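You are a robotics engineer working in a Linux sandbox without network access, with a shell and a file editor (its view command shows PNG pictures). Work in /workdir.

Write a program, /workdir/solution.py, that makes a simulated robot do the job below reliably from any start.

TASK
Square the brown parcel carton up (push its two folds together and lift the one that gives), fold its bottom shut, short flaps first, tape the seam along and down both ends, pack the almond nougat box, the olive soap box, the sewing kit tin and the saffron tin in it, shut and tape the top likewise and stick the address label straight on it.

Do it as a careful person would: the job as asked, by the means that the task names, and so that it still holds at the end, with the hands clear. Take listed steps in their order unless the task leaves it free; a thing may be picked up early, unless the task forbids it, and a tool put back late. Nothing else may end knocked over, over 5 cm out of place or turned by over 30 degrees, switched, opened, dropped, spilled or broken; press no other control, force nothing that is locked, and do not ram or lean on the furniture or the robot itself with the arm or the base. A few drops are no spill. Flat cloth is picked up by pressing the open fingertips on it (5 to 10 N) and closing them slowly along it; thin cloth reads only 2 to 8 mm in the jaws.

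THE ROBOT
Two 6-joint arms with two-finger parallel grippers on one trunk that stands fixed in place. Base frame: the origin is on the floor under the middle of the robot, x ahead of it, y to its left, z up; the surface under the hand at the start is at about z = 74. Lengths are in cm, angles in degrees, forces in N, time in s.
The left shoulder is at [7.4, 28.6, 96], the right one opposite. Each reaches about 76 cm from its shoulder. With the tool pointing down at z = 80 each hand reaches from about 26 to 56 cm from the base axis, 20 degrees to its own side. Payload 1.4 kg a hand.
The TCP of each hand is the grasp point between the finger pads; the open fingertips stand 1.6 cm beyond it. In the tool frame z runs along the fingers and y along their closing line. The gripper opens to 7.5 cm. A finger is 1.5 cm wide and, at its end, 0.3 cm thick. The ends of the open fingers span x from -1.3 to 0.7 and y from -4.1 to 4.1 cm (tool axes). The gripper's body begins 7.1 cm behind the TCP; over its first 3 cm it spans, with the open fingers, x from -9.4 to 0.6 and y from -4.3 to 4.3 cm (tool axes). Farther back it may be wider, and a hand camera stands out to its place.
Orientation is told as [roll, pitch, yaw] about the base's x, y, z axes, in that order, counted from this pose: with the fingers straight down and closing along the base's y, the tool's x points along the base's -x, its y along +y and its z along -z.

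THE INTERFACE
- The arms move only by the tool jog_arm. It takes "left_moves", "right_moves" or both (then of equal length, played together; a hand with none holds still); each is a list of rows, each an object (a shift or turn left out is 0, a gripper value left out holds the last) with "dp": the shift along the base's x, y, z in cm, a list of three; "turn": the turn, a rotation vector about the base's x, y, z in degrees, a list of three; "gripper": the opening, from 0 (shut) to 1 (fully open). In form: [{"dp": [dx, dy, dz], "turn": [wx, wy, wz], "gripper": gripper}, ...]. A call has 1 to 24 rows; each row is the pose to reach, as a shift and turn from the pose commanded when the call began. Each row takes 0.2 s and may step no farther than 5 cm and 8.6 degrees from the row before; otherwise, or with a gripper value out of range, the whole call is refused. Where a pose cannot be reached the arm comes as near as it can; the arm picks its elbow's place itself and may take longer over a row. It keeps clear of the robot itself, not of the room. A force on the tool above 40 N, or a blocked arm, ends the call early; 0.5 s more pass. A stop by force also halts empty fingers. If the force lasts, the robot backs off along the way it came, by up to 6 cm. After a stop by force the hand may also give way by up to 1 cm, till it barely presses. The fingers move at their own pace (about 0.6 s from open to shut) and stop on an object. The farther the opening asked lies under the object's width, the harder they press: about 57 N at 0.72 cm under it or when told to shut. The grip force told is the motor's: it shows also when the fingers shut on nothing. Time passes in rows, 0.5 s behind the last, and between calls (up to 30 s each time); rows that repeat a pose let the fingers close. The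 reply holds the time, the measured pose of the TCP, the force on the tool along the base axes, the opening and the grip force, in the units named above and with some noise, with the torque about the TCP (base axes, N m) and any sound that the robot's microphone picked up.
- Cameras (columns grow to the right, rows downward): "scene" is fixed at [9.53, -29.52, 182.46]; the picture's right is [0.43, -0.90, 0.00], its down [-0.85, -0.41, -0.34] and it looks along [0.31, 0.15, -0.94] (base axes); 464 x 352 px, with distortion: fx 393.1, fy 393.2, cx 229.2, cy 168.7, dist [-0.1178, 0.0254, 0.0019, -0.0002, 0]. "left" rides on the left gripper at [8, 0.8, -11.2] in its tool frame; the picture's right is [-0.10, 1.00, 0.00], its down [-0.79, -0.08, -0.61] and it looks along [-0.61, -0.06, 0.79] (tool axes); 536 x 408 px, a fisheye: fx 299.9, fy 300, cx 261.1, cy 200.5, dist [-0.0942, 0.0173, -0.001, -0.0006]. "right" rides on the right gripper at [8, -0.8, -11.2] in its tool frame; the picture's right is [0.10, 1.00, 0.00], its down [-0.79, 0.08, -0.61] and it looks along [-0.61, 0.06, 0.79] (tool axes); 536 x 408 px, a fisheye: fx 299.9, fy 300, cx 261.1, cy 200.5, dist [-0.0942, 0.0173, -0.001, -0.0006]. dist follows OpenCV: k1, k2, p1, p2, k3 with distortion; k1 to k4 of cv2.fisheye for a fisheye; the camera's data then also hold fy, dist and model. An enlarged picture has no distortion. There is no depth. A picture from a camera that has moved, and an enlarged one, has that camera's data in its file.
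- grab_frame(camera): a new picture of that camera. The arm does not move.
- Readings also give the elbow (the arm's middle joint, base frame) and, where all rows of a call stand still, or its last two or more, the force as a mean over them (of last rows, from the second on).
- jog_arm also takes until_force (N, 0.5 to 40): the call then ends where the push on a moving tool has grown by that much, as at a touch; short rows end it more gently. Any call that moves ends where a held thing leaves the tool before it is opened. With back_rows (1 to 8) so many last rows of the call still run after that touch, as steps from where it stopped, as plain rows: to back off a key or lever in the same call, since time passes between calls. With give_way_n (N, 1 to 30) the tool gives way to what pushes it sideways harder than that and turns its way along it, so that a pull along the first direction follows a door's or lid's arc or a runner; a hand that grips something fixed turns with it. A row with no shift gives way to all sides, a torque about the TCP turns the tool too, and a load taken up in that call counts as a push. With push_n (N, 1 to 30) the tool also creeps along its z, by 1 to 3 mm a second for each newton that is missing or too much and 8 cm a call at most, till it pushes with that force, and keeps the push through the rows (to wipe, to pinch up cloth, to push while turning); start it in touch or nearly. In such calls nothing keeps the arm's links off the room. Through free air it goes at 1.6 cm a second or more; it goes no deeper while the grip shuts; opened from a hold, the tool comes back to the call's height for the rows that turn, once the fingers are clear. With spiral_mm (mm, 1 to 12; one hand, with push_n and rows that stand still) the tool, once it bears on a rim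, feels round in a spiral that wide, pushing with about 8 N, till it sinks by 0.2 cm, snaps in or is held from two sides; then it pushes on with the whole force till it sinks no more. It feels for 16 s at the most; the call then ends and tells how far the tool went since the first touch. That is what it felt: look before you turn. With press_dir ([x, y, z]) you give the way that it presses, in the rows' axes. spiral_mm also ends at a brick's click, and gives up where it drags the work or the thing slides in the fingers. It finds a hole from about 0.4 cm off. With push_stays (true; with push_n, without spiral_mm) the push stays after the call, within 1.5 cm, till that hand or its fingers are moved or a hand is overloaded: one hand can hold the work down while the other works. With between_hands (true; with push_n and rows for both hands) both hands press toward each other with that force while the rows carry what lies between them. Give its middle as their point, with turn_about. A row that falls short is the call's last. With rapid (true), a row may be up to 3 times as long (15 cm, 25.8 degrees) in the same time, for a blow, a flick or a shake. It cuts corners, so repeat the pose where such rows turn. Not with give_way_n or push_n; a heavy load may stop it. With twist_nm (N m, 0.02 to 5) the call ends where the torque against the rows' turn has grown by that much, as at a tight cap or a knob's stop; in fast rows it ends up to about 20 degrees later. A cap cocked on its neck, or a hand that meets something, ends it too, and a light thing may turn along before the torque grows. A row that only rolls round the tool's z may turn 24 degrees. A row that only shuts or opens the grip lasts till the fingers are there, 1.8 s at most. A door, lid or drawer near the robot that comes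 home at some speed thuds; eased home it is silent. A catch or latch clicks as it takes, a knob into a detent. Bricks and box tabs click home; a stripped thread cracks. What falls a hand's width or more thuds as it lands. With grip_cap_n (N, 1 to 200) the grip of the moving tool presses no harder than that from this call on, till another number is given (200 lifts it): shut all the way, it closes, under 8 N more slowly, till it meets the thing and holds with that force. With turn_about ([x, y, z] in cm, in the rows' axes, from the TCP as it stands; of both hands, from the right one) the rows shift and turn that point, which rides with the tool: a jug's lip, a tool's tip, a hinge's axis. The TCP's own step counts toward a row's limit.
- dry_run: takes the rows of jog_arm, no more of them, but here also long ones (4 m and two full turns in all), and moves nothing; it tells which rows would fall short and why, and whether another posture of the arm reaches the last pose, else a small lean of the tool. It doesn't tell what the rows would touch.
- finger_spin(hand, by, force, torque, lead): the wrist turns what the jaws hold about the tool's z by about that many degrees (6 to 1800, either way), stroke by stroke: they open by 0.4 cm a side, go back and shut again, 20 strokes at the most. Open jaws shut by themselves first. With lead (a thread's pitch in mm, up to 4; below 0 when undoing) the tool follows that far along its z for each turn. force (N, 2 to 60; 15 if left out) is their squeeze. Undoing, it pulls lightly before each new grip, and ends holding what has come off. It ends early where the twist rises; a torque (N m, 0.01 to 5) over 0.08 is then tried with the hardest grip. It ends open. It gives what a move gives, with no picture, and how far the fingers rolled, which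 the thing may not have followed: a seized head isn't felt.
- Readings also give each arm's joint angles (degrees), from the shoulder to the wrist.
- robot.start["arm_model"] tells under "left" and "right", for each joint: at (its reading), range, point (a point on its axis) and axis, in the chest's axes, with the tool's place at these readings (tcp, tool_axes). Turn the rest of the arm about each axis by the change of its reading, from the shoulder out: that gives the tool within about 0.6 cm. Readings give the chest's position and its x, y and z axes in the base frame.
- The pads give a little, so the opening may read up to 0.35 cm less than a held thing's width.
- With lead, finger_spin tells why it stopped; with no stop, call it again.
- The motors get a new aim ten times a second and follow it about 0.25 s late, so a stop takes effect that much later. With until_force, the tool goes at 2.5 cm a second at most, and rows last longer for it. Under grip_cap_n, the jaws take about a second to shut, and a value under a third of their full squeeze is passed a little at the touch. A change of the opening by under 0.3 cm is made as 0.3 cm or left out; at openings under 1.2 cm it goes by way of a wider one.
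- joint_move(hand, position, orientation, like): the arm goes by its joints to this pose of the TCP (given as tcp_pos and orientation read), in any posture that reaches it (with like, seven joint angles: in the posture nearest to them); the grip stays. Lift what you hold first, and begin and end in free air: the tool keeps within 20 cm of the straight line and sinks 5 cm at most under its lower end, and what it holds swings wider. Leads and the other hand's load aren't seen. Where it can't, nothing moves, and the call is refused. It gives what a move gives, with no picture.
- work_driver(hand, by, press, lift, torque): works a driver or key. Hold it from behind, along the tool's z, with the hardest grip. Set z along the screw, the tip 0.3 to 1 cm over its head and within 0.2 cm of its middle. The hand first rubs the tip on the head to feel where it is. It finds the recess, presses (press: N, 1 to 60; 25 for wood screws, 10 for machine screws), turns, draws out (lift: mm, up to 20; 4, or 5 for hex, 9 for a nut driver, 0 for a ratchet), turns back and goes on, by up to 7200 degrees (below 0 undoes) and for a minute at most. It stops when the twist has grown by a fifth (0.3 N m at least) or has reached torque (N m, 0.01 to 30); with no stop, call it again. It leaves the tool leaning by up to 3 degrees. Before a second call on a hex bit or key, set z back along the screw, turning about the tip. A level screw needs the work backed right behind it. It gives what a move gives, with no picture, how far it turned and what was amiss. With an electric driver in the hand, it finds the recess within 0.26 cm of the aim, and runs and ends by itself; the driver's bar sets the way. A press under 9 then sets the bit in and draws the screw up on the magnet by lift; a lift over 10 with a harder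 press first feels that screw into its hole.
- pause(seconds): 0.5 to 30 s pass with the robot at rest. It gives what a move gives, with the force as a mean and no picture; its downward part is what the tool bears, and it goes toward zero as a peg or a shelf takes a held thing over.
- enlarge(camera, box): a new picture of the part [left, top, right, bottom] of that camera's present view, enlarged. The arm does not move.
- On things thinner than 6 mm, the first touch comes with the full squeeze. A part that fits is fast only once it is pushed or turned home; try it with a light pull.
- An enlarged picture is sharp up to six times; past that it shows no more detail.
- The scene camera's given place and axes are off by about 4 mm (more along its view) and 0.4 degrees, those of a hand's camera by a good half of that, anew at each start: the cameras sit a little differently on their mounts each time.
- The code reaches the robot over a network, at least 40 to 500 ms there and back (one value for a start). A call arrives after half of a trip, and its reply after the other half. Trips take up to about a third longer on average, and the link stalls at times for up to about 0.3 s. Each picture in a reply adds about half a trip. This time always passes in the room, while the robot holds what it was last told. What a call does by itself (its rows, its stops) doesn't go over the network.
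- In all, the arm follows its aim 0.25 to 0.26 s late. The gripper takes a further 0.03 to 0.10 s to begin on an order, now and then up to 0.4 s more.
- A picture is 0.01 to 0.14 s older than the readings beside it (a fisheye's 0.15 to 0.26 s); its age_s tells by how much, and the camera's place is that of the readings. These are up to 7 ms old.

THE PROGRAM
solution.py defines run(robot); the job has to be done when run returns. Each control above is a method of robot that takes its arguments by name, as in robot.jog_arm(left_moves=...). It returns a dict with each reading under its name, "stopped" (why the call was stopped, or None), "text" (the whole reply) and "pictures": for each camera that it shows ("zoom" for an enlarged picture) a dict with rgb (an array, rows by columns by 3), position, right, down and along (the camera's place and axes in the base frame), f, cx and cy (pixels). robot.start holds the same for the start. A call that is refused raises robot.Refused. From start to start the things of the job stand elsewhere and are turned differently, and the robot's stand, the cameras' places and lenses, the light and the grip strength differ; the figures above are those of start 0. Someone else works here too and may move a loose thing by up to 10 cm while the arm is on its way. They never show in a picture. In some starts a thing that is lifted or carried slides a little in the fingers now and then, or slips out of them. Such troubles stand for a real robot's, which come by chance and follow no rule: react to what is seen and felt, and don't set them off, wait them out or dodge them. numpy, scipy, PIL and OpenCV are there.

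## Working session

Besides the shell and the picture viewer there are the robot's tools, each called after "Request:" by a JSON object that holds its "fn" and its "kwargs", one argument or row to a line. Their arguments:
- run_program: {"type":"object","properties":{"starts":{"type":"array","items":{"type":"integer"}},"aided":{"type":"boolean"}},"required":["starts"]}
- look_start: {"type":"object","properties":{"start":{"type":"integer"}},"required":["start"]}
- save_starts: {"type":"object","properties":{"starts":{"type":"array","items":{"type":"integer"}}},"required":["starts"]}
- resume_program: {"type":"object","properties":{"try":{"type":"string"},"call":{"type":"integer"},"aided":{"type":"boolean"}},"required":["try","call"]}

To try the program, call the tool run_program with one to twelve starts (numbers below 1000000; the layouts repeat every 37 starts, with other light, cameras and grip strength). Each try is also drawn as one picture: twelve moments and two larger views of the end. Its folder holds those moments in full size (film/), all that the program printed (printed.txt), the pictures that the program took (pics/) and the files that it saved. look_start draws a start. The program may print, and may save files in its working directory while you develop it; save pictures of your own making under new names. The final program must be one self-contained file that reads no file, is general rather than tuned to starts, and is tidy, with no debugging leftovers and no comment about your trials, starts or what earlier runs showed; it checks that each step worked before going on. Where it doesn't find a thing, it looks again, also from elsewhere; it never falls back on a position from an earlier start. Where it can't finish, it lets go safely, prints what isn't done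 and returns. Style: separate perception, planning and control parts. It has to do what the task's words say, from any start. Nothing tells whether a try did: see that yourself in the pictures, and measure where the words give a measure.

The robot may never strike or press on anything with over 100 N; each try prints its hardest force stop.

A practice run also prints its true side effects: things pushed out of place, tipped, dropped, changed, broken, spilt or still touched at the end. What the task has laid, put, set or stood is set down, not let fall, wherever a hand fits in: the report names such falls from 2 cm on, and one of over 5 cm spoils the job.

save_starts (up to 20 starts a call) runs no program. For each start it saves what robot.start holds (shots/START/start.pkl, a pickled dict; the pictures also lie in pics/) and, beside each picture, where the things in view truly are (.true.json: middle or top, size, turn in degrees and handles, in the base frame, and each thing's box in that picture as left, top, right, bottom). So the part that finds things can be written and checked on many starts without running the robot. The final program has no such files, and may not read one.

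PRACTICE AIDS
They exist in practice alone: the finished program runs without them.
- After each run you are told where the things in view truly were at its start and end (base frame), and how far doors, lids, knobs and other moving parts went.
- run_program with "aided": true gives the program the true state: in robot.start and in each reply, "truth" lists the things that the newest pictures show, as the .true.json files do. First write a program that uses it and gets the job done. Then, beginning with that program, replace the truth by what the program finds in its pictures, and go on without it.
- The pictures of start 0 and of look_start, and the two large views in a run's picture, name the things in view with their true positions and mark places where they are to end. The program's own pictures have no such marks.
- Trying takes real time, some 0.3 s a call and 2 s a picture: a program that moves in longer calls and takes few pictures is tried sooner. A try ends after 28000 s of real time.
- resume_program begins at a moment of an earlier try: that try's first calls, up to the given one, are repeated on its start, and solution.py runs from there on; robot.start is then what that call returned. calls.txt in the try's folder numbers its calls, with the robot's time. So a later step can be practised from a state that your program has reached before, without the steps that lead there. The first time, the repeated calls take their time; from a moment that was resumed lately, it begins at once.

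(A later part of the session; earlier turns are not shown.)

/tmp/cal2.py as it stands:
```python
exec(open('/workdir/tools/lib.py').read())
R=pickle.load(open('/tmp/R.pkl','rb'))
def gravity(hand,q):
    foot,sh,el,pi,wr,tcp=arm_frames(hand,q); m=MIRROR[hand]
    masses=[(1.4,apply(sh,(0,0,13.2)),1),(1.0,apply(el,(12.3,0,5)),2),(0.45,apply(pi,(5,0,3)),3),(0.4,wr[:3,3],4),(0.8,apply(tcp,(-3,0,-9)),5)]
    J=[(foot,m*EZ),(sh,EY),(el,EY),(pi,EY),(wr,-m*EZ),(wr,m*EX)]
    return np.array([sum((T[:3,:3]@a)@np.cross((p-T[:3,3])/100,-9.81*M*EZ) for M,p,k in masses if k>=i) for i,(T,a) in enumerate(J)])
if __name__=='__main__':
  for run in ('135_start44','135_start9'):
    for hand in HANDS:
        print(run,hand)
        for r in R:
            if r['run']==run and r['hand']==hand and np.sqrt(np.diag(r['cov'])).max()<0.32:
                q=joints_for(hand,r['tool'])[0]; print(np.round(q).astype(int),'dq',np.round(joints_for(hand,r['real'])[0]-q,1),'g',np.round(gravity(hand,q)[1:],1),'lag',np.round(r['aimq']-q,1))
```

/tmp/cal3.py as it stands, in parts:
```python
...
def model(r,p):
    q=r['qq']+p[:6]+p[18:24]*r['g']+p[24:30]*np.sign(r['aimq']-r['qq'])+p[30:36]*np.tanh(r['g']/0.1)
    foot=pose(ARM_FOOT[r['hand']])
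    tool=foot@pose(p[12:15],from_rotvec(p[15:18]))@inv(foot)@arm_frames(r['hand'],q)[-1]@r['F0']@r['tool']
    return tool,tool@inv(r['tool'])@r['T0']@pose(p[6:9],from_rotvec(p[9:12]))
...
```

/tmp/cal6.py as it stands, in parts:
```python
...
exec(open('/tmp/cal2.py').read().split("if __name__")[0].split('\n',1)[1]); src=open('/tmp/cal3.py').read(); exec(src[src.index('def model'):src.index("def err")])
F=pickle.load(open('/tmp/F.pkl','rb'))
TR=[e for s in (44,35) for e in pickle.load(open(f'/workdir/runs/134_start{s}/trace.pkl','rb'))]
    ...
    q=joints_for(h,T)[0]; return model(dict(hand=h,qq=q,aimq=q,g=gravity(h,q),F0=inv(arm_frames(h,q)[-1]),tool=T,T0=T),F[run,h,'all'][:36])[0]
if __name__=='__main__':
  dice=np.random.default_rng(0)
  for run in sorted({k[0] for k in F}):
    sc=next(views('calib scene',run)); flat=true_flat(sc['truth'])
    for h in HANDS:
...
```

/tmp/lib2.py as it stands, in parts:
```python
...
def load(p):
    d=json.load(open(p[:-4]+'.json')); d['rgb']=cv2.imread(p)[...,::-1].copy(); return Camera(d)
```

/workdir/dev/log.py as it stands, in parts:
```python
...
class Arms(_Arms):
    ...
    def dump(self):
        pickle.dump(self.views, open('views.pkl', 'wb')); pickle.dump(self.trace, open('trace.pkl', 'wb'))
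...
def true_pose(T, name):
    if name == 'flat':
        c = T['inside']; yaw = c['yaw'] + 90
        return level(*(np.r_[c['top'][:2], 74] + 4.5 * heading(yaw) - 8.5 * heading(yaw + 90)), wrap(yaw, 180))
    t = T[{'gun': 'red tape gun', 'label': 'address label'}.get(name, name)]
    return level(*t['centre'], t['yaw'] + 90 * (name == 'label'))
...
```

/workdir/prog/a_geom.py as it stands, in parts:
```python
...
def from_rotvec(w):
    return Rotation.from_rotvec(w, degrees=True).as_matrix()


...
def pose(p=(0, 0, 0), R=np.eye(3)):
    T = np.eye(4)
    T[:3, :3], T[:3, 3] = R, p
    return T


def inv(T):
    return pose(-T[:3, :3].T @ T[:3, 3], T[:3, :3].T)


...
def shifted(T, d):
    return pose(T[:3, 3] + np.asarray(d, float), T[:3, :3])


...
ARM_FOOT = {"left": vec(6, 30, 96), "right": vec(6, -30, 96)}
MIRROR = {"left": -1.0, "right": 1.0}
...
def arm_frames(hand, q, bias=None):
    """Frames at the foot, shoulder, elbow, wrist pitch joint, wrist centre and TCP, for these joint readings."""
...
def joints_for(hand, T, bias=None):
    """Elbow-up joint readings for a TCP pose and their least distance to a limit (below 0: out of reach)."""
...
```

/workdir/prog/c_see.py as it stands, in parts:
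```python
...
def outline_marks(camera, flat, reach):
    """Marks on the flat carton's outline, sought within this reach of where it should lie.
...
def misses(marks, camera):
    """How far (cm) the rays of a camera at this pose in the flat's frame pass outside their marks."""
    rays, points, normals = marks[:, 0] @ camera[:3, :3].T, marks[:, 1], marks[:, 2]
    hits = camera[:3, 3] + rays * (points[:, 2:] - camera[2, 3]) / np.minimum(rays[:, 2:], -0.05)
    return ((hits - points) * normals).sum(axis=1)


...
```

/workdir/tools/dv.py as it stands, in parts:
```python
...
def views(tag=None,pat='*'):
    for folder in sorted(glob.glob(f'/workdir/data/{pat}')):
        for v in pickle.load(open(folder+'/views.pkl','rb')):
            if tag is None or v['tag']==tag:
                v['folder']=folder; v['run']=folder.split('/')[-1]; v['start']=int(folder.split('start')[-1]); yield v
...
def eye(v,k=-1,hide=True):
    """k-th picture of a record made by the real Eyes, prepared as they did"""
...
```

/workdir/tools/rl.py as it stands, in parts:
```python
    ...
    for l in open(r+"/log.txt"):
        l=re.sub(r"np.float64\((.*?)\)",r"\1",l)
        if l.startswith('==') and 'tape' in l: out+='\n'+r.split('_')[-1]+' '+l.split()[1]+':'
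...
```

```bash
cd /workdir; sed -i "s/true_flat(sc\['truth'\])/true_pose(sc['truth'],'flat')/" /tmp/cal6.py; export OMP_NUM_THREADS=1 OPENBLAS_NUM_THREADS=1; time python3 /tmp/cal6.py | sed 's/  */ /g'
```

```text
41 l raw mean [ 0.3 0.4 -0.4] rms 1.01 max 2.1
 22 2034 0.11 [ 1.1 0.7 -0.5 4. 2.1 -1.2 1.8 0.3 -0.3] mean [-0.3 -0.1 0.5] rms 0.61 max 0.9 15s
 7 708 0.09 [ 1. 0.2 -0.6 4.2 2.2 -1.3 1.5 0.6 -0.4] mean [-0.1 -0.4 0.2] rms 0.46 max 0.6 5s
 7 574 0.06 [ 1.5 3.5 -1.8 3.7 2. -0.8 2.3 0.4 0.9] mean [-1. 0.2 0.8] rms 1.38 max 2.1 6s
41 r raw mean [-0.3 0. -0. ] rms 0.42 max 0.7
 22 1719 0.10 [-0.4 0.7 -0.4 -1.3 -0.7 -1.3 -0.4 0.1 -0.1] mean [-0.4 -0.2 0.1] rms 0.53 max 0.7 15s
 7 552 0.08 [-0.3 0.1 -1.1 -0.3 -0.7 -1. -0.4 0. -0.4] mean [-0.5 -0.2 -0.2] rms 0.59 max 0.9 5s
 7 660 0.08 [-0.6 0.6 0.4 -2.1 -0.8 -1.4 -0.5 0.2 0.3] mean [-0.4 -0.1 -0. ] rms 0.50 max 0.7 5s
44 l raw mean [ 0.1 0.4 -0.4] rms 0.73 max 1.3
 22 1953 0.12 [-0.4 0.9 -0.1 2.3 -1.4 -5.7 1.1 -0.1 0.2] mean [-0.4 0.1 0.1] rms 0.51 max 0.7 16s
 7 607 0.07 [-0.7 1.3 -0.3 2.1 -1.4 -5.3 0.8 -0. 0.5] mean [-0.2 -0.1 0. ] rms 0.37 max 0.6 5s
 7 641 0.07 [-0.7 0.6 0.8 1.3 -1.2 -5.5 0.9 -0.2 0.2] mean [-0.2 -0. 0.4] rms 0.53 max 0.8 6s
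44 r raw mean [ 0.2 -0.2 -0.4] rms 0.56 max 0.8
 22 2136 0.11 [ 0.8 0.2 -0. 0.8 1.9 0.3 0.7 -0.1 -0.1] mean [-0.2 -0. -0. ] rms 0.19 max 0.3 15s
 7 720 0.08 [ 0.6 0. 0.4 0.4 1.9 -0. 0.6 0.2 -0.2] mean [-0.1 -0.2 0.2] rms 0.29 max 0.4 4s
 7 722 0.09 [ 1. 0.4 -0. 0.4 2. -0.2 0.6 -0.7 0. ] mean [-0.1 0.3 -0. ] rms 0.36 max 0.6 6s
54 l raw mean [ 0.2 0.7 -0.3] rms 0.89 max 1.3
 22 1310 0.16 [ 0.3 1.5 -1.5 4. 0. -1.2 1.7 0.4 0.2] mean [-0.6 0.1 0.2] rms 0.71 max 1.3 15s
 7 454 0.08 [-0.6 1.8 -1.9 4.6 0.2 -1.5 0.8 -0.5 0.4] mean [0.1 0.4 0. ] rms 0.57 max 1.0 5s
 7 464 0.07 [-0.2 1.9 -0.7 2.3 0.8 -1.8 0.4 0.1 0.7] mean [0.3 0. 0.2] rms 0.53 max 1.1 4s
54 r raw mean [ 0.4 -0.9 -1.1] rms 1.73 max 2.8
 22 1660 0.11 [ 0.7 0.5 0.4 4. 0.4 3.9 2.1 -0.7 0.1] mean [-0.1 0. -0.1] rms 0.22 max 0.4 13s
 7 515 0.06 [ 0.4 0.3 0.3 4. 0.5 2.9 1.8 -0.2 -0.3] mean [-0. -0.3 0.1] rms 0.33 max 0.5 5s
 7 485 0.06 [ 0.6 1.5 -0. 3.3 0.5 2.8 1.9 -0.7 0.5] mean [-0.2 0. -0. ] rms 0.39 max 0.7 4s
9 l raw mean [ 0.1 -0.2 0. ] rms 0.37 max 0.6
 22 2067 0.12 [ 0.2 0.6 -0.1 -0.9 0.9 -2.8 0. -0.1 0.2] mean [-0.2 -0.2 0.3] rms 0.46 max 0.7 13s
 7 714 0.05 [ 0.5 1.6 0.3 -1.7 0.9 -2.3 0.5 -0.1 1.1] mean [-0.6 0.1 0.2] rms 0.74 max 1.2 4s
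 7 664 0.07 [ 0.2 1.2 -0.6 -0.6 0.9 -2.6 -0. -0.2 0.3] mean [-0.3 -0. 0.4] rms 0.55 max 0.8 4s
9 r raw mean [ 0.6 -1.1 -1.3] rms 2.08 max 3.3
 22 1881 0.09 [ 0.2 0.3 0. 5.2 -0.8 0.3 2.3 -0.4 -0.4] mean [-0.1 -0.1 -0.1] rms 0.20 max 0.3 14s
 7 606 0.07 [ 0.2 -0.4 1.1 4.3 -0.6 0.7 2.1 -0.3 -0.2] mean [ 0.2 -0.1 -0.2] rms 0.33 max 0.5 6s
 7 565 0.07 [ 0.8 0.5 0.2 4.7 -0.9 0.8 2.5 -1.2 -0.3] mean [-0. 0.2 -0.1] rms 0.29 max 0.5 7s
real	3m17.749s
user	3m6.713s
sys	0m11.693s
```

```bash
cd /workdir; cat > /tmp/cal7.py <<'EOF'
exec(open('/tmp/cal6.py').read().split("if __name__")[0])
D=[]
for run in sorted({k[0] for k in F}):
    flat=true_pose(next(views('calib scene',run))['truth'],'flat')
    for v in views('calib',run):
        h=v['hand']; cam=eye(v); tool=v['at'][h]; q=joints_for(h,tool)[0]; T0=cam.T.copy()
        cam.T=model(dict(hand=h,qq=q,aimq=q,g=gravity(h,q),F0=inv(arm_frames(h,q)[-1]),tool=tool,T0=T0),F[run,h,'all'][:36])[1]
        m=outline_marks(cam,flat,1.6)
        if len(m)>10: D.append(dict(run=run,hand=h,q=q,aimq=v['aimq'],g=gravity(h,q),stated=inv(tool)@T0,flat=flat,marks=m,T=cam.T,n=v['n']))
pickle.dump(D,open('/tmp/D.pkl','wb'))
EOF
cat > /tmp/cal8.py <<'EOF'
exec(open('/workdir/tools/lib.py').read())
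D=pickle.load(open('/tmp/D.pkl','rb')); F=pickle.load(open('/tmp/F.pkl','rb')); ARMS=sorted({(d['run'],d['hand']) for d in D})
COMMON=dict(tilty=1,tiltx=1,s1=.2,s2=.2,s3=1,s4=1,s5=1,lash3=1,lash4=1,fz=.5,fscale=.02,halfx=.3,halfy=.3,dil=.2,ftx=1,fty=1,f1=.3,f2=.3,f3=.3,f4=.3,f0=.3,f5=.3,lx=1,lz=1,up=1)
NAMES=list(COMMON)
def cam(d,a,c):
    h=d['hand']; q=d['q']+np.r_[0,c['s1'],c['s2'],c['s3'],c['s4'],c['s5']]*d['g']+np.r_[0,0,0,c['lash3'],c['lash4'],0]*np.tanh(d['g']/.1)+np.array([c[f'f{k}'] for k in range(6)])*np.sign(d['aimq']-d['q'])
    fr=arm_frames(h,q,a[:9]); T=shifted(fr[-1],c['up']*fr[1][:3,2]+c['lx']*fr[2][:3,0]+c['lz']*fr[3][:3,0]); foot=pose(ARM_FOOT[h])
    return foot@pose(R=from_rotvec((c['tiltx']*MIRROR[h],c['tilty'],0)))@inv(foot)@T@d['stated']@pose(a[9:12],from_rotvec(a[12:15]))
def res(d,a,c):
    m=d['marks'].copy(); m[:,0,:2]*=1+c['fscale']; m[:,1,2]+=c['fz']; m[:,1,:2]+=m[:,2,:2]*(c['halfx'],c['halfy'])
    T=inv(d['flat']@pose(R=from_rotvec((c['ftx'],c['fty'],0))))@cam(d,a,c)
    if 'w' not in d:
        T0=inv(d['flat'])@d['T']; v=m[:,1]-T0[:3,3]; d['w']=np.maximum(np.linalg.norm(v,axis=1),20)/35*np.hypot(1,(v*m[:,2]).sum(1)/v[:,2])
    return misses(m,T)/d['w']-c['dil']
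SA=np.r_[1,1,1,3,2,3,2,2,1,[.22]*6]; C0=dict.fromkeys(NAMES,0.)
# linearise once
A0={k:np.r_[F[(*k,'all')][:6],F[(*k,'all')][12:15],F[(*k,'all')][6:12]] for k in ARMS}; c0=dict(C0,tilty=-1,s3=.5,s4=.5,s1=.03)
rows=[];r0=[];owner=[]
for i,d in enumerate(D):
    k=(d['run'],d['hand']); a=A0[k]; r=res(d,a,c0); J=np.zeros((len(r),15*8+len(NAMES))); o=15*ARMS.index(k)
    for j in range(15): J[:,o+j]=(res(d,a+1e-3*np.eye(15)[j],c0)-r)/1e-3
    for j,n in enumerate(NAMES): J[:,120+j]=(res(d,a,{**c0,n:c0[n]+1e-4})-r)/1e-4
    rows.append(J); r0.append(r); owner+=[i]*len(r)
J=np.vstack(rows); x0=np.r_[np.concatenate([A0[k] for k in ARMS]),[c0[n] for n in NAMES]]; b=np.concatenate(r0)-J@x0
def solve(names):
    sig=np.r_[np.tile(SA,8),[COMMON[n] if n in names else 1e-9 for n in NAMES]]; x=x0
    for it in range(12):
        r=J@x+b; w=1/(1+(r/.1)**2)/.1**2/4
        x=np.linalg.solve(J.T@(J*w[:,None])+np.diag(1/sig**2),-J.T@(w*b))
    r=J@x+b; return x,np.log1p((r/.1)**2).sum()/4+((x/sig)**2).sum(),np.median(abs(r))
if __name__=='__main__':
    names=[]; x,c,m=solve(names); print('none %.0f %.3f'%(c,m))
    for step in range(11):
        best=sorted(((solve(names+[n]),n) for n in NAMES if n not in names),key=lambda e:e[0][1]); (x,c,m),n=best[0]; names.append(n)
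        print('%.0f %.3f'%(c,m),{n:round(x[120+NAMES.index(n)],3) for n in names},'next',[(e[1],round(e[0][1])) for e in best[1:3]])
    print(x[:120].reshape(8,15).round(1))
EOF
export OMP_NUM_THREADS=1 OPENBLAS_NUM_THREADS=1; time python3 /tmp/cal7.py;  time python3 /tmp/cal8.py | sed "s/np.float64//g;s/[()']//g"
```

```text
Traceback (most recent call last):
  File "/tmp/cal7.py", line 1, in <module>
    exec(open('/tmp/cal6.py').read().split("if __name__")[0])
    ~~~~^^^^^^^^^^^^^^^^^^^^^^^^^^^^^^^^^^^^^^^^^^^^^^^^^^^^^
  File "<string>", line 3
    exec(open('/tmp/cal2.py').read().split("
                                           ^
SyntaxError: unterminated string literal (detected at line 3)

real	0m0.051s
user	0m0.033s
sys	0m0.016s
Traceback (most recent call last):
  File "/tmp/cal8.py", line 2, in <module>
    D=pickle.load(open('/tmp/D.pkl','rb')); F=pickle.load(open('/tmp/F.pkl','rb')); ARMS=sorted({(d['run'],d['hand']) for d in D})
                  ~~~~^^^^^^^^^^^^^^^^^^^
FileNotFoundError: [Errno 2] No such file or directory: '/tmp/D.pkl'

real	0m0.832s
user	0m0.718s
sys	0m0.092s
```

```bash
cd /workdir; ls; wc -l prog/*; ls /tmp/cal*.py; ls runs | tail -5
```

```text
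__pycache__
build.sh
data
dev
mk.sh
mont.py
pics
prog
res.py
runs
shots
solution.py
src
start0
tools
v
    214 prog/a_geom.py
    130 prog/b_things.py
      0 prog/bounds
    528 prog/c_see.py
    185 prog/d_plan.py
    477 prog/d_strokes.py
    176 prog/e_control.py
    212 prog/f_eyes.py
    611 prog/g_job.py
     28 prog/h_main.py
   2561 total
/tmp/cal.py
/tmp/cal2.py
/tmp/cal3.py
/tmp/cal4.py
/tmp/cal5.py
/tmp/cal6.py
/tmp/cal7.py
/tmp/cal8.py
134_start54
135_start41
135_start44
135_start54
135_start9wc: prog/bounds: Is a directory
```

```bash
cd /workdir; cat prog/a_geom.py prog/b_things.py
```

```text
import collections
import contextlib
import itertools
import math

import cv2
import numpy as np
from scipy import ndimage, optimize
from scipy.sparse.csgraph import dijkstra
from scipy.spatial.distance import cdist
from scipy.spatial.transform import Rotation

# ======================================================================================
# Geometry: poses are 4x4 matrices in the base frame, lengths in cm, angles in degrees
# ======================================================================================

TABLE = 74.0
EX, EY, EZ = np.eye(3)
TOOL_DOWN = np.diag([-1.0, 1.0, -1.0])
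HANDS = ("left", "right")


def vec(*v):
    return np.array(v, float)


def unit(v):
    v = np.asarray(v, float)
    return v / math.sqrt(v @ v)


def sind(a):
    return np.sin(np.radians(a))


def cosd(a):
    return np.cos(np.radians(a))


def wrap(a, period=360.0):
    return (a + period / 2) % period - period / 2


def rot(axis, angle):
    x, y, z = unit(axis)
    c, s = math.cos(math.radians(angle)), math.sin(math.radians(angle))
    v = 1 - c
    return np.array([[c + x * x * v, x * y * v - z * s, x * z * v + y * s],
                     [y * x * v + z * s, c + y * y * v, y * z * v - x * s],
                     [z * x * v - y * s, z * y * v + x * s, c + z * z * v]])


def from_rotvec(w):
    return Rotation.from_rotvec(w, degrees=True).as_matrix()


def rotvec(R):
    return Rotation.from_matrix(R).as_rotvec(degrees=True)


def pose(p=(0, 0, 0), R=np.eye(3)):
    T = np.eye(4)
    T[:3, :3], T[:3, 3] = R, p
    return T


def inv(T):
    return pose(-T[:3, :3].T @ T[:3, 3], T[:3, :3].T)


def apply(T, points):
    return np.asarray(points, float) @ T[:3, :3].T + T[:3, 3]


def shifted(T, d):
    return pose(T[:3, 3] + np.asarray(d, float), T[:3, :3])


def turn_about(point, axis, angle):
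    R = rot(axis, angle)
    return pose(np.asarray(point, float) - R @ np.asarray(point, float), R)


def blend(A, B, s):
    w = rotvec(B[:3, :3] @ A[:3, :3].T)
    return pose(A[:3, 3] + s * (B[:3, 3] - A[:3, 3]), from_rotvec(s * w) @ A[:3, :3])


def apart(A, B):
    """Distance and angle between two poses."""
    return np.linalg.norm(A[:3, 3] - B[:3, 3]), np.linalg.norm(rotvec(B[:3, :3] @ A[:3, :3].T))


def tool_axes(z, y):
    """Tool orientation with the fingers along z, closing as nearly along y as they can."""
    z = unit(z)
    y = unit(np.asarray(y, float) - z * (z @ np.asarray(y, float)))
    return np.column_stack([np.cross(y, z), y, z])


def down(yaw=0.0, lean=0.0, side=0.0):
    """Fingers down at this yaw; lean swings them away from the camera's side, side to the left."""
    return rot(EZ, yaw) @ rot(EX, side) @ rot(EY, -lean) @ TOOL_DOWN


def yaw_of(v):
    return math.degrees(math.atan2(v[1], v[0]))


def heading(yaw):
    return vec(cosd(yaw), sind(yaw), 0.0)


# ======================================================================================
# Arm kinematics. Joints: base yaw, shoulder, elbow, wrist pitch, wrist yaw, roll
# ======================================================================================

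ARM_FOOT = {"left": vec(6, 30, 96), "right": vec(6, -30, 96)}
MIRROR = {"left": -1.0, "right": 1.0}
JOINT_LOW = vec(-148, -88, 2, -88, 2, -118)
JOINT_HIGH = vec(173, 118, 167, 88, 178, 118)
SHOULDER_OUT, UPPER_ARM, FOREARM, WRIST_LINK = 2.0, 26.4, (24.5, 6.0), 7.4
WRIST_TO_TCP = vec(4.4, 0.0, 16.63)
FLANGE_AXES = np.array([[0.0, 0, 1], [0, 1, 0], [-1, 0, 0]])

# By how much each joint (degrees) and the foot (cm) of an arm stand otherwise than read. Measured anew at each start.
UNBIASED = np.zeros(9)
BIAS = dict.fromkeys(HANDS, UNBIASED)


def arm_frames(hand, q, bias=None):
    """Frames at the foot, shoulder, elbow, wrist pitch joint, wrist centre and TCP, for these joint readings."""
    m, bias = MIRROR[hand], BIAS[hand] if bias is None else bias
    q = q + bias[:6]
    foot = pose(ARM_FOOT[hand] + bias[6:], rot(EZ, m * q[0]))
    shoulder = foot @ pose((SHOULDER_OUT, 0, 0), rot(EY, q[1]))
    elbow = shoulder @ pose((0, 0, UPPER_ARM), rot(EY, q[2] - 90))
    pitch = elbow @ pose((FOREARM[0], 0, FOREARM[1]), rot(EY, q[3]))
    wrist = pitch @ pose((WRIST_LINK, 0, 0), rot(EZ, -m * (q[4] - 90)))
    tcp = wrist @ pose(R=rot(EX, m * q[5]) @ FLANGE_AXES) @ pose(WRIST_TO_TCP)
    return foot, shoulder, elbow, pitch, wrist, tcp


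def joints_for(hand, T, bias=None):
    """Elbow-up joint readings for a TCP pose and their least distance to a limit (below 0: out of reach)."""
    m, bias = MIRROR[hand], BIAS[hand] if bias is None else bias
    w = T[:3, 3] - T[:3, :3] @ WRIST_TO_TCP - ARM_FOOT[hand] - bias[6:]
    a = math.atan2(w[1], w[0])
    c, s = math.cos(a), math.sin(a)
    R = np.array([[c, s, 0], [-s, c, 0], [0, 0, 1]]) @ T[:3, :3]
    z = R[:, 2]
    swing = math.asin(max(-1.0, min(1.0, z[1])))
    phi = math.atan2(-z[2], z[0])
    if phi < -math.pi / 2:
        phi += 2 * math.pi
    up = vec(math.sin(phi), 0, math.cos(phi))
    roll = math.atan2(R[:, 1] @ up, -R[:, 0] @ up)
    r = math.hypot(w[0], w[1]) - SHOULDER_OUT - WRIST_LINK * math.cos(phi)
    h = w[2] + WRIST_LINK * math.sin(phi)
    fore, d = math.hypot(*FOREARM), math.hypot(r, h)
    spare = UPPER_ARM + fore - d
    bend = math.acos(max(-1.0, min(1.0, (d * d - UPPER_ARM ** 2 - fore ** 2) / (2 * UPPER_ARM * fore))))
    q2 = math.atan2(r, h) - math.atan2(fore * math.sin(bend), UPPER_ARM + fore * math.cos(bend))
    q3 = bend + math.atan2(FOREARM[1], FOREARM[0])
    q = np.degrees([m * a, q2, q3, phi - q2 - q3 + math.pi / 2, math.pi / 2 - m * swing, m * roll]) - bias[:6]
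    return q, min(np.min(q - JOINT_LOW), np.min(JOINT_HIGH - q), spare * 6.0)


def as_true(hand, T, bias=None):
    """Where the TCP truly is when it reads like this."""
    return arm_frames(hand, joints_for(hand, T, UNBIASED)[0], bias)[-1]


def as_read(hand, T):
    return arm_frames(hand, joints_for(hand, T)[0], UNBIASED)[-1]


def reach(hand, T):
    return joints_for(hand, T)[1]


JOINT_STIFFNESS = vec(80, 80, 80, 10, 10, 10)


def jacobian(hand, q):
    """Maps joint turns (rad) to the TCP's shift (m) and turn (rad)."""
    m = MIRROR[hand]
    foot, shoulder, elbow, pitch, wrist, tcp = arm_frames(hand, q)
    joints = [(foot, m * EZ), (shoulder, EY), (elbow, EY), (pitch, EY), (wrist, -m * EZ), (wrist, m * EX)]
    J = np.zeros((6, 6))
    for i, (T, a) in enumerate(joints):
        J[3:, i] = T[:3, :3] @ a
        J[:3, i] = np.cross(J[3:, i], tcp[:3, 3] - T[:3, 3]) / 100
    return J


def exerting(hand, T, loads):
    """The pose to command so that the soft arm stands at T while it exerts these (force, point) loads."""
    if not loads:
        return T
    q = joints_for(hand, T)[0]
    wrench = sum(np.concatenate([force, np.cross((point - T[:3, 3]) / 100, force)]) for force, point in loads)
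    bent = q + np.degrees(jacobian(hand, q).T @ wrench / JOINT_STIFFNESS)
    return arm_frames(hand, bent)[-1] @ inv(arm_frames(hand, q)[-1]) @ T


def pressing(hand, T, force, point=None):
    return exerting(hand, T, [(np.asarray(force, float), T[:3, 3] if point is None else np.asarray(point, float))])


def joint_path(hand, A, B, count=12):
    """Poses from A to B along which every joint turns steadily."""
    qa, qb = joints_for(hand, A)[0], joints_for(hand, B)[0]
    return [arm_frames(hand, qa + (qb - qa) * k / count)[-1] for k in range(1, count)] + [B]


# ======================================================================================
# The things of the job. A block is a (frame, half sizes) pair, a ball (x, y, z, radius)
# ======================================================================================

def block(T, size):
    return T, np.asarray(size, float) / 2


def span(low, high):
    return block(pose((vec(*low) + vec(*high)) / 2), vec(*high) - vec(*low))


def placed(T, balls):
    return np.column_stack([apply(T, balls[:, :3]), balls[:, 3]])


def level(x, y, z, yaw):
    return pose((x, y, z), rot(EZ, yaw))


LONG, SHORT, WALL, FLAP, CARD, FLAT = 24.35, 17.35, 10.1, 8.5, 0.35, 41.2
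TOP, END = WALL / 2 + CARD, (LONG + CARD) / 2
SIDES = {"left": (EY, LONG), "right": (-EY, LONG), "far": (EX, SHORT), "near": (-EX, SHORT)}


class Carton:
    """The squared carton. Its frame lies amid the walls, y along the long ones, z along the tube.

    place is (x, y, yaw, tilt): at tilt 0 it lies with its +z end to the robot, at 90 it stands.
    upper and lower hold how far the flaps at its +z and -z ends are folded in (90: shut),
    skew by how much the tube falls short of square."""

    def __init__(self, place, upper=0.0, lower=0.0, skew=0.0):
        self.place, self.lower, self.skew = vec(*place), lower, skew
        self.upper = dict(upper) if isinstance(upper, dict) else dict.fromkeys(SIDES, upper)
        x, y, self.yaw, tilt = self.place
        height = (SHORT + CARD) / 2 * cosd(tilt) + (TOP if lower else WALL / 2 + FLAP) * sind(tilt)
        self.T = pose((x, y, TABLE + height), rot(EZ, self.yaw) @ rot(EY, tilt - 90))

    def moved(self, place):
        return Carton(place, self.upper, self.lower, self.skew)

    def folded(self, **angles):
        return Carton(self.place, {**self.upper, **angles}, self.lower, self.skew)

    def shut(self):
        return Carton(self.place, 90, self.lower)

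    def outward(self, side):
        return self.T[:3, :3] @ SIDES[side][0]

    def flap_frame(self, side, angle, end=1):
        """Frame on a flap's crease: z along the flap, x out of its outer face."""
        out, across = SIDES[side]
        x, z = out * cosd(angle) + end * EZ * sind(angle), end * EZ * cosd(angle) - out * sind(angle)
        axes, shear = np.column_stack([x, np.cross(z, x), z]), rot(EZ, -self.skew)
        if side in ("near", "far"):
            return self.T @ pose(shear @ out * across / 2 + end * EZ * TOP, axes)
        return self.T @ pose(out * across / 2 + end * EZ * WALL / 2, shear @ axes)

    def blocks(self, without=()):
        found = []
        for side, (out, across) in SIDES.items():
            width = LONG + SHORT - across
            found.append(block(self.flap_frame(side, 0) @ pose((0, 0, -WALL / 2)), (CARD, width, WALL)))
            flaps = [self.flap_frame(side, self.lower, -1)] + [self.flap_frame(side, self.upper[side])] * (side not in without)
            found += [block(frame @ pose((0, 0, FLAP / 2)), (CARD, width, FLAP)) for frame in flaps]
        return found


# The tape gun's frame has x from the handle to the roller and z along the roller.
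ROLLER, ROLLER_RADIUS, ROLL, HANDLE = vec(14.1, -5.1, 0), 1.25, vec(3.7, 0.9, 0), vec(-9.0, -1.7, 0)
GUN_WEIGHT, GUN_MIDDLE, GUN_HEIGHT, HANDLE_WIDTH = 4.0, vec(2, 0, 0), 5.8, 2.2
GUN_BODY = np.array([(x, -1.7, 0, 1.6) for x in (-14, -11, -8, -5)] + [(9.5, -4, 0, 2.9)]
                    + [(3.7 + 3.4 * cosd(a), 0.9 + 3.4 * sind(a), z, 2.0) for a in range(0, 360, 45) for z in (-0.9, 0.9)])


def gun_blocks(gun):
    return [block(gun @ pose(middle), size) for middle, size in
            ((HANDLE, (13, 3, 3)), (ROLL, (11, 11, GUN_HEIGHT)), ((12, -3.5, 0), (7, 6, GUN_HEIGHT)))]


# A good's frame lies in its middle, y along its length.
NOUGAT, SOAP, SEWING, SAFFRON = "almond nougat box", "olive soap box", "sewing kit tin", "saffron tin"
GOODS = {NOUGAT: (5.0, 12.5, 2.6), SOAP: (5.4, 8.5, 3.4), SEWING: (5.6, 9.2, 2.4), SAFFRON: (4.6, 6.6, 2.4)}

# The label's frame lies in its middle, x along its length away from the end that overhangs the feeder.
LABEL, FEEDER_HEIGHT = vec(11.4, 7.6), 7.5


def feeder_blocks(label):
    return [block(label @ pose((2.7, 0, -FEEDER_HEIGHT / 2 - 0.1)), (11.8, 12, FEEDER_HEIGHT))]


LEAFLET_LEAN = 32.0


def leaflet_blocks(foot, end):
    """The leaflets that lean back behind the work, from the left end of their foot on to the right."""
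    return [block(pose((foot, end - 50, TABLE), rot(EY, LEAFLET_LEAN)) @ pose((5, 0, 15.5)), (10, 100, 31.5))]


TRUNK_FRONT = 17.0


class Room:
    """What is known to stand around: lists of blocks by name, the poses of loose things, and the carton."""

    def __init__(self):
        self.things = {"table": [span((17, -120, 60), (120, 80, TABLE))],
                       "trunk": [span((-20, -52, 60), (TRUNK_FRONT, 52, 86)), span((-20, -5, 60), (-1, 5, 170))],
                       "wall": [span((-40, 42, 60), (120, 90, 170))]}
        self.poses, self.carton, self.near_edge, self.gun_home = {}, None, 17.0, None

    def put(self, name, T):
        self.poses[name] = T
        self.things[name] = ([block(T, GOODS[name])] if name in GOODS else gun_blocks(T) if name == "gun" else
                             feeder_blocks(T) if name == "label" else [block(T, (WALL + 2 * FLAP, FLAT, 2))])

    def take(self, name):
        self.things.pop(name, None)
        return self.poses[name]

    def blocks(self, without=()):
        found = [b for name, blocks in self.things.items() if name not in without for b in blocks]
        if self.carton is not None and "carton" not in without:
            found += self.carton.blocks(without)
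        return found
```

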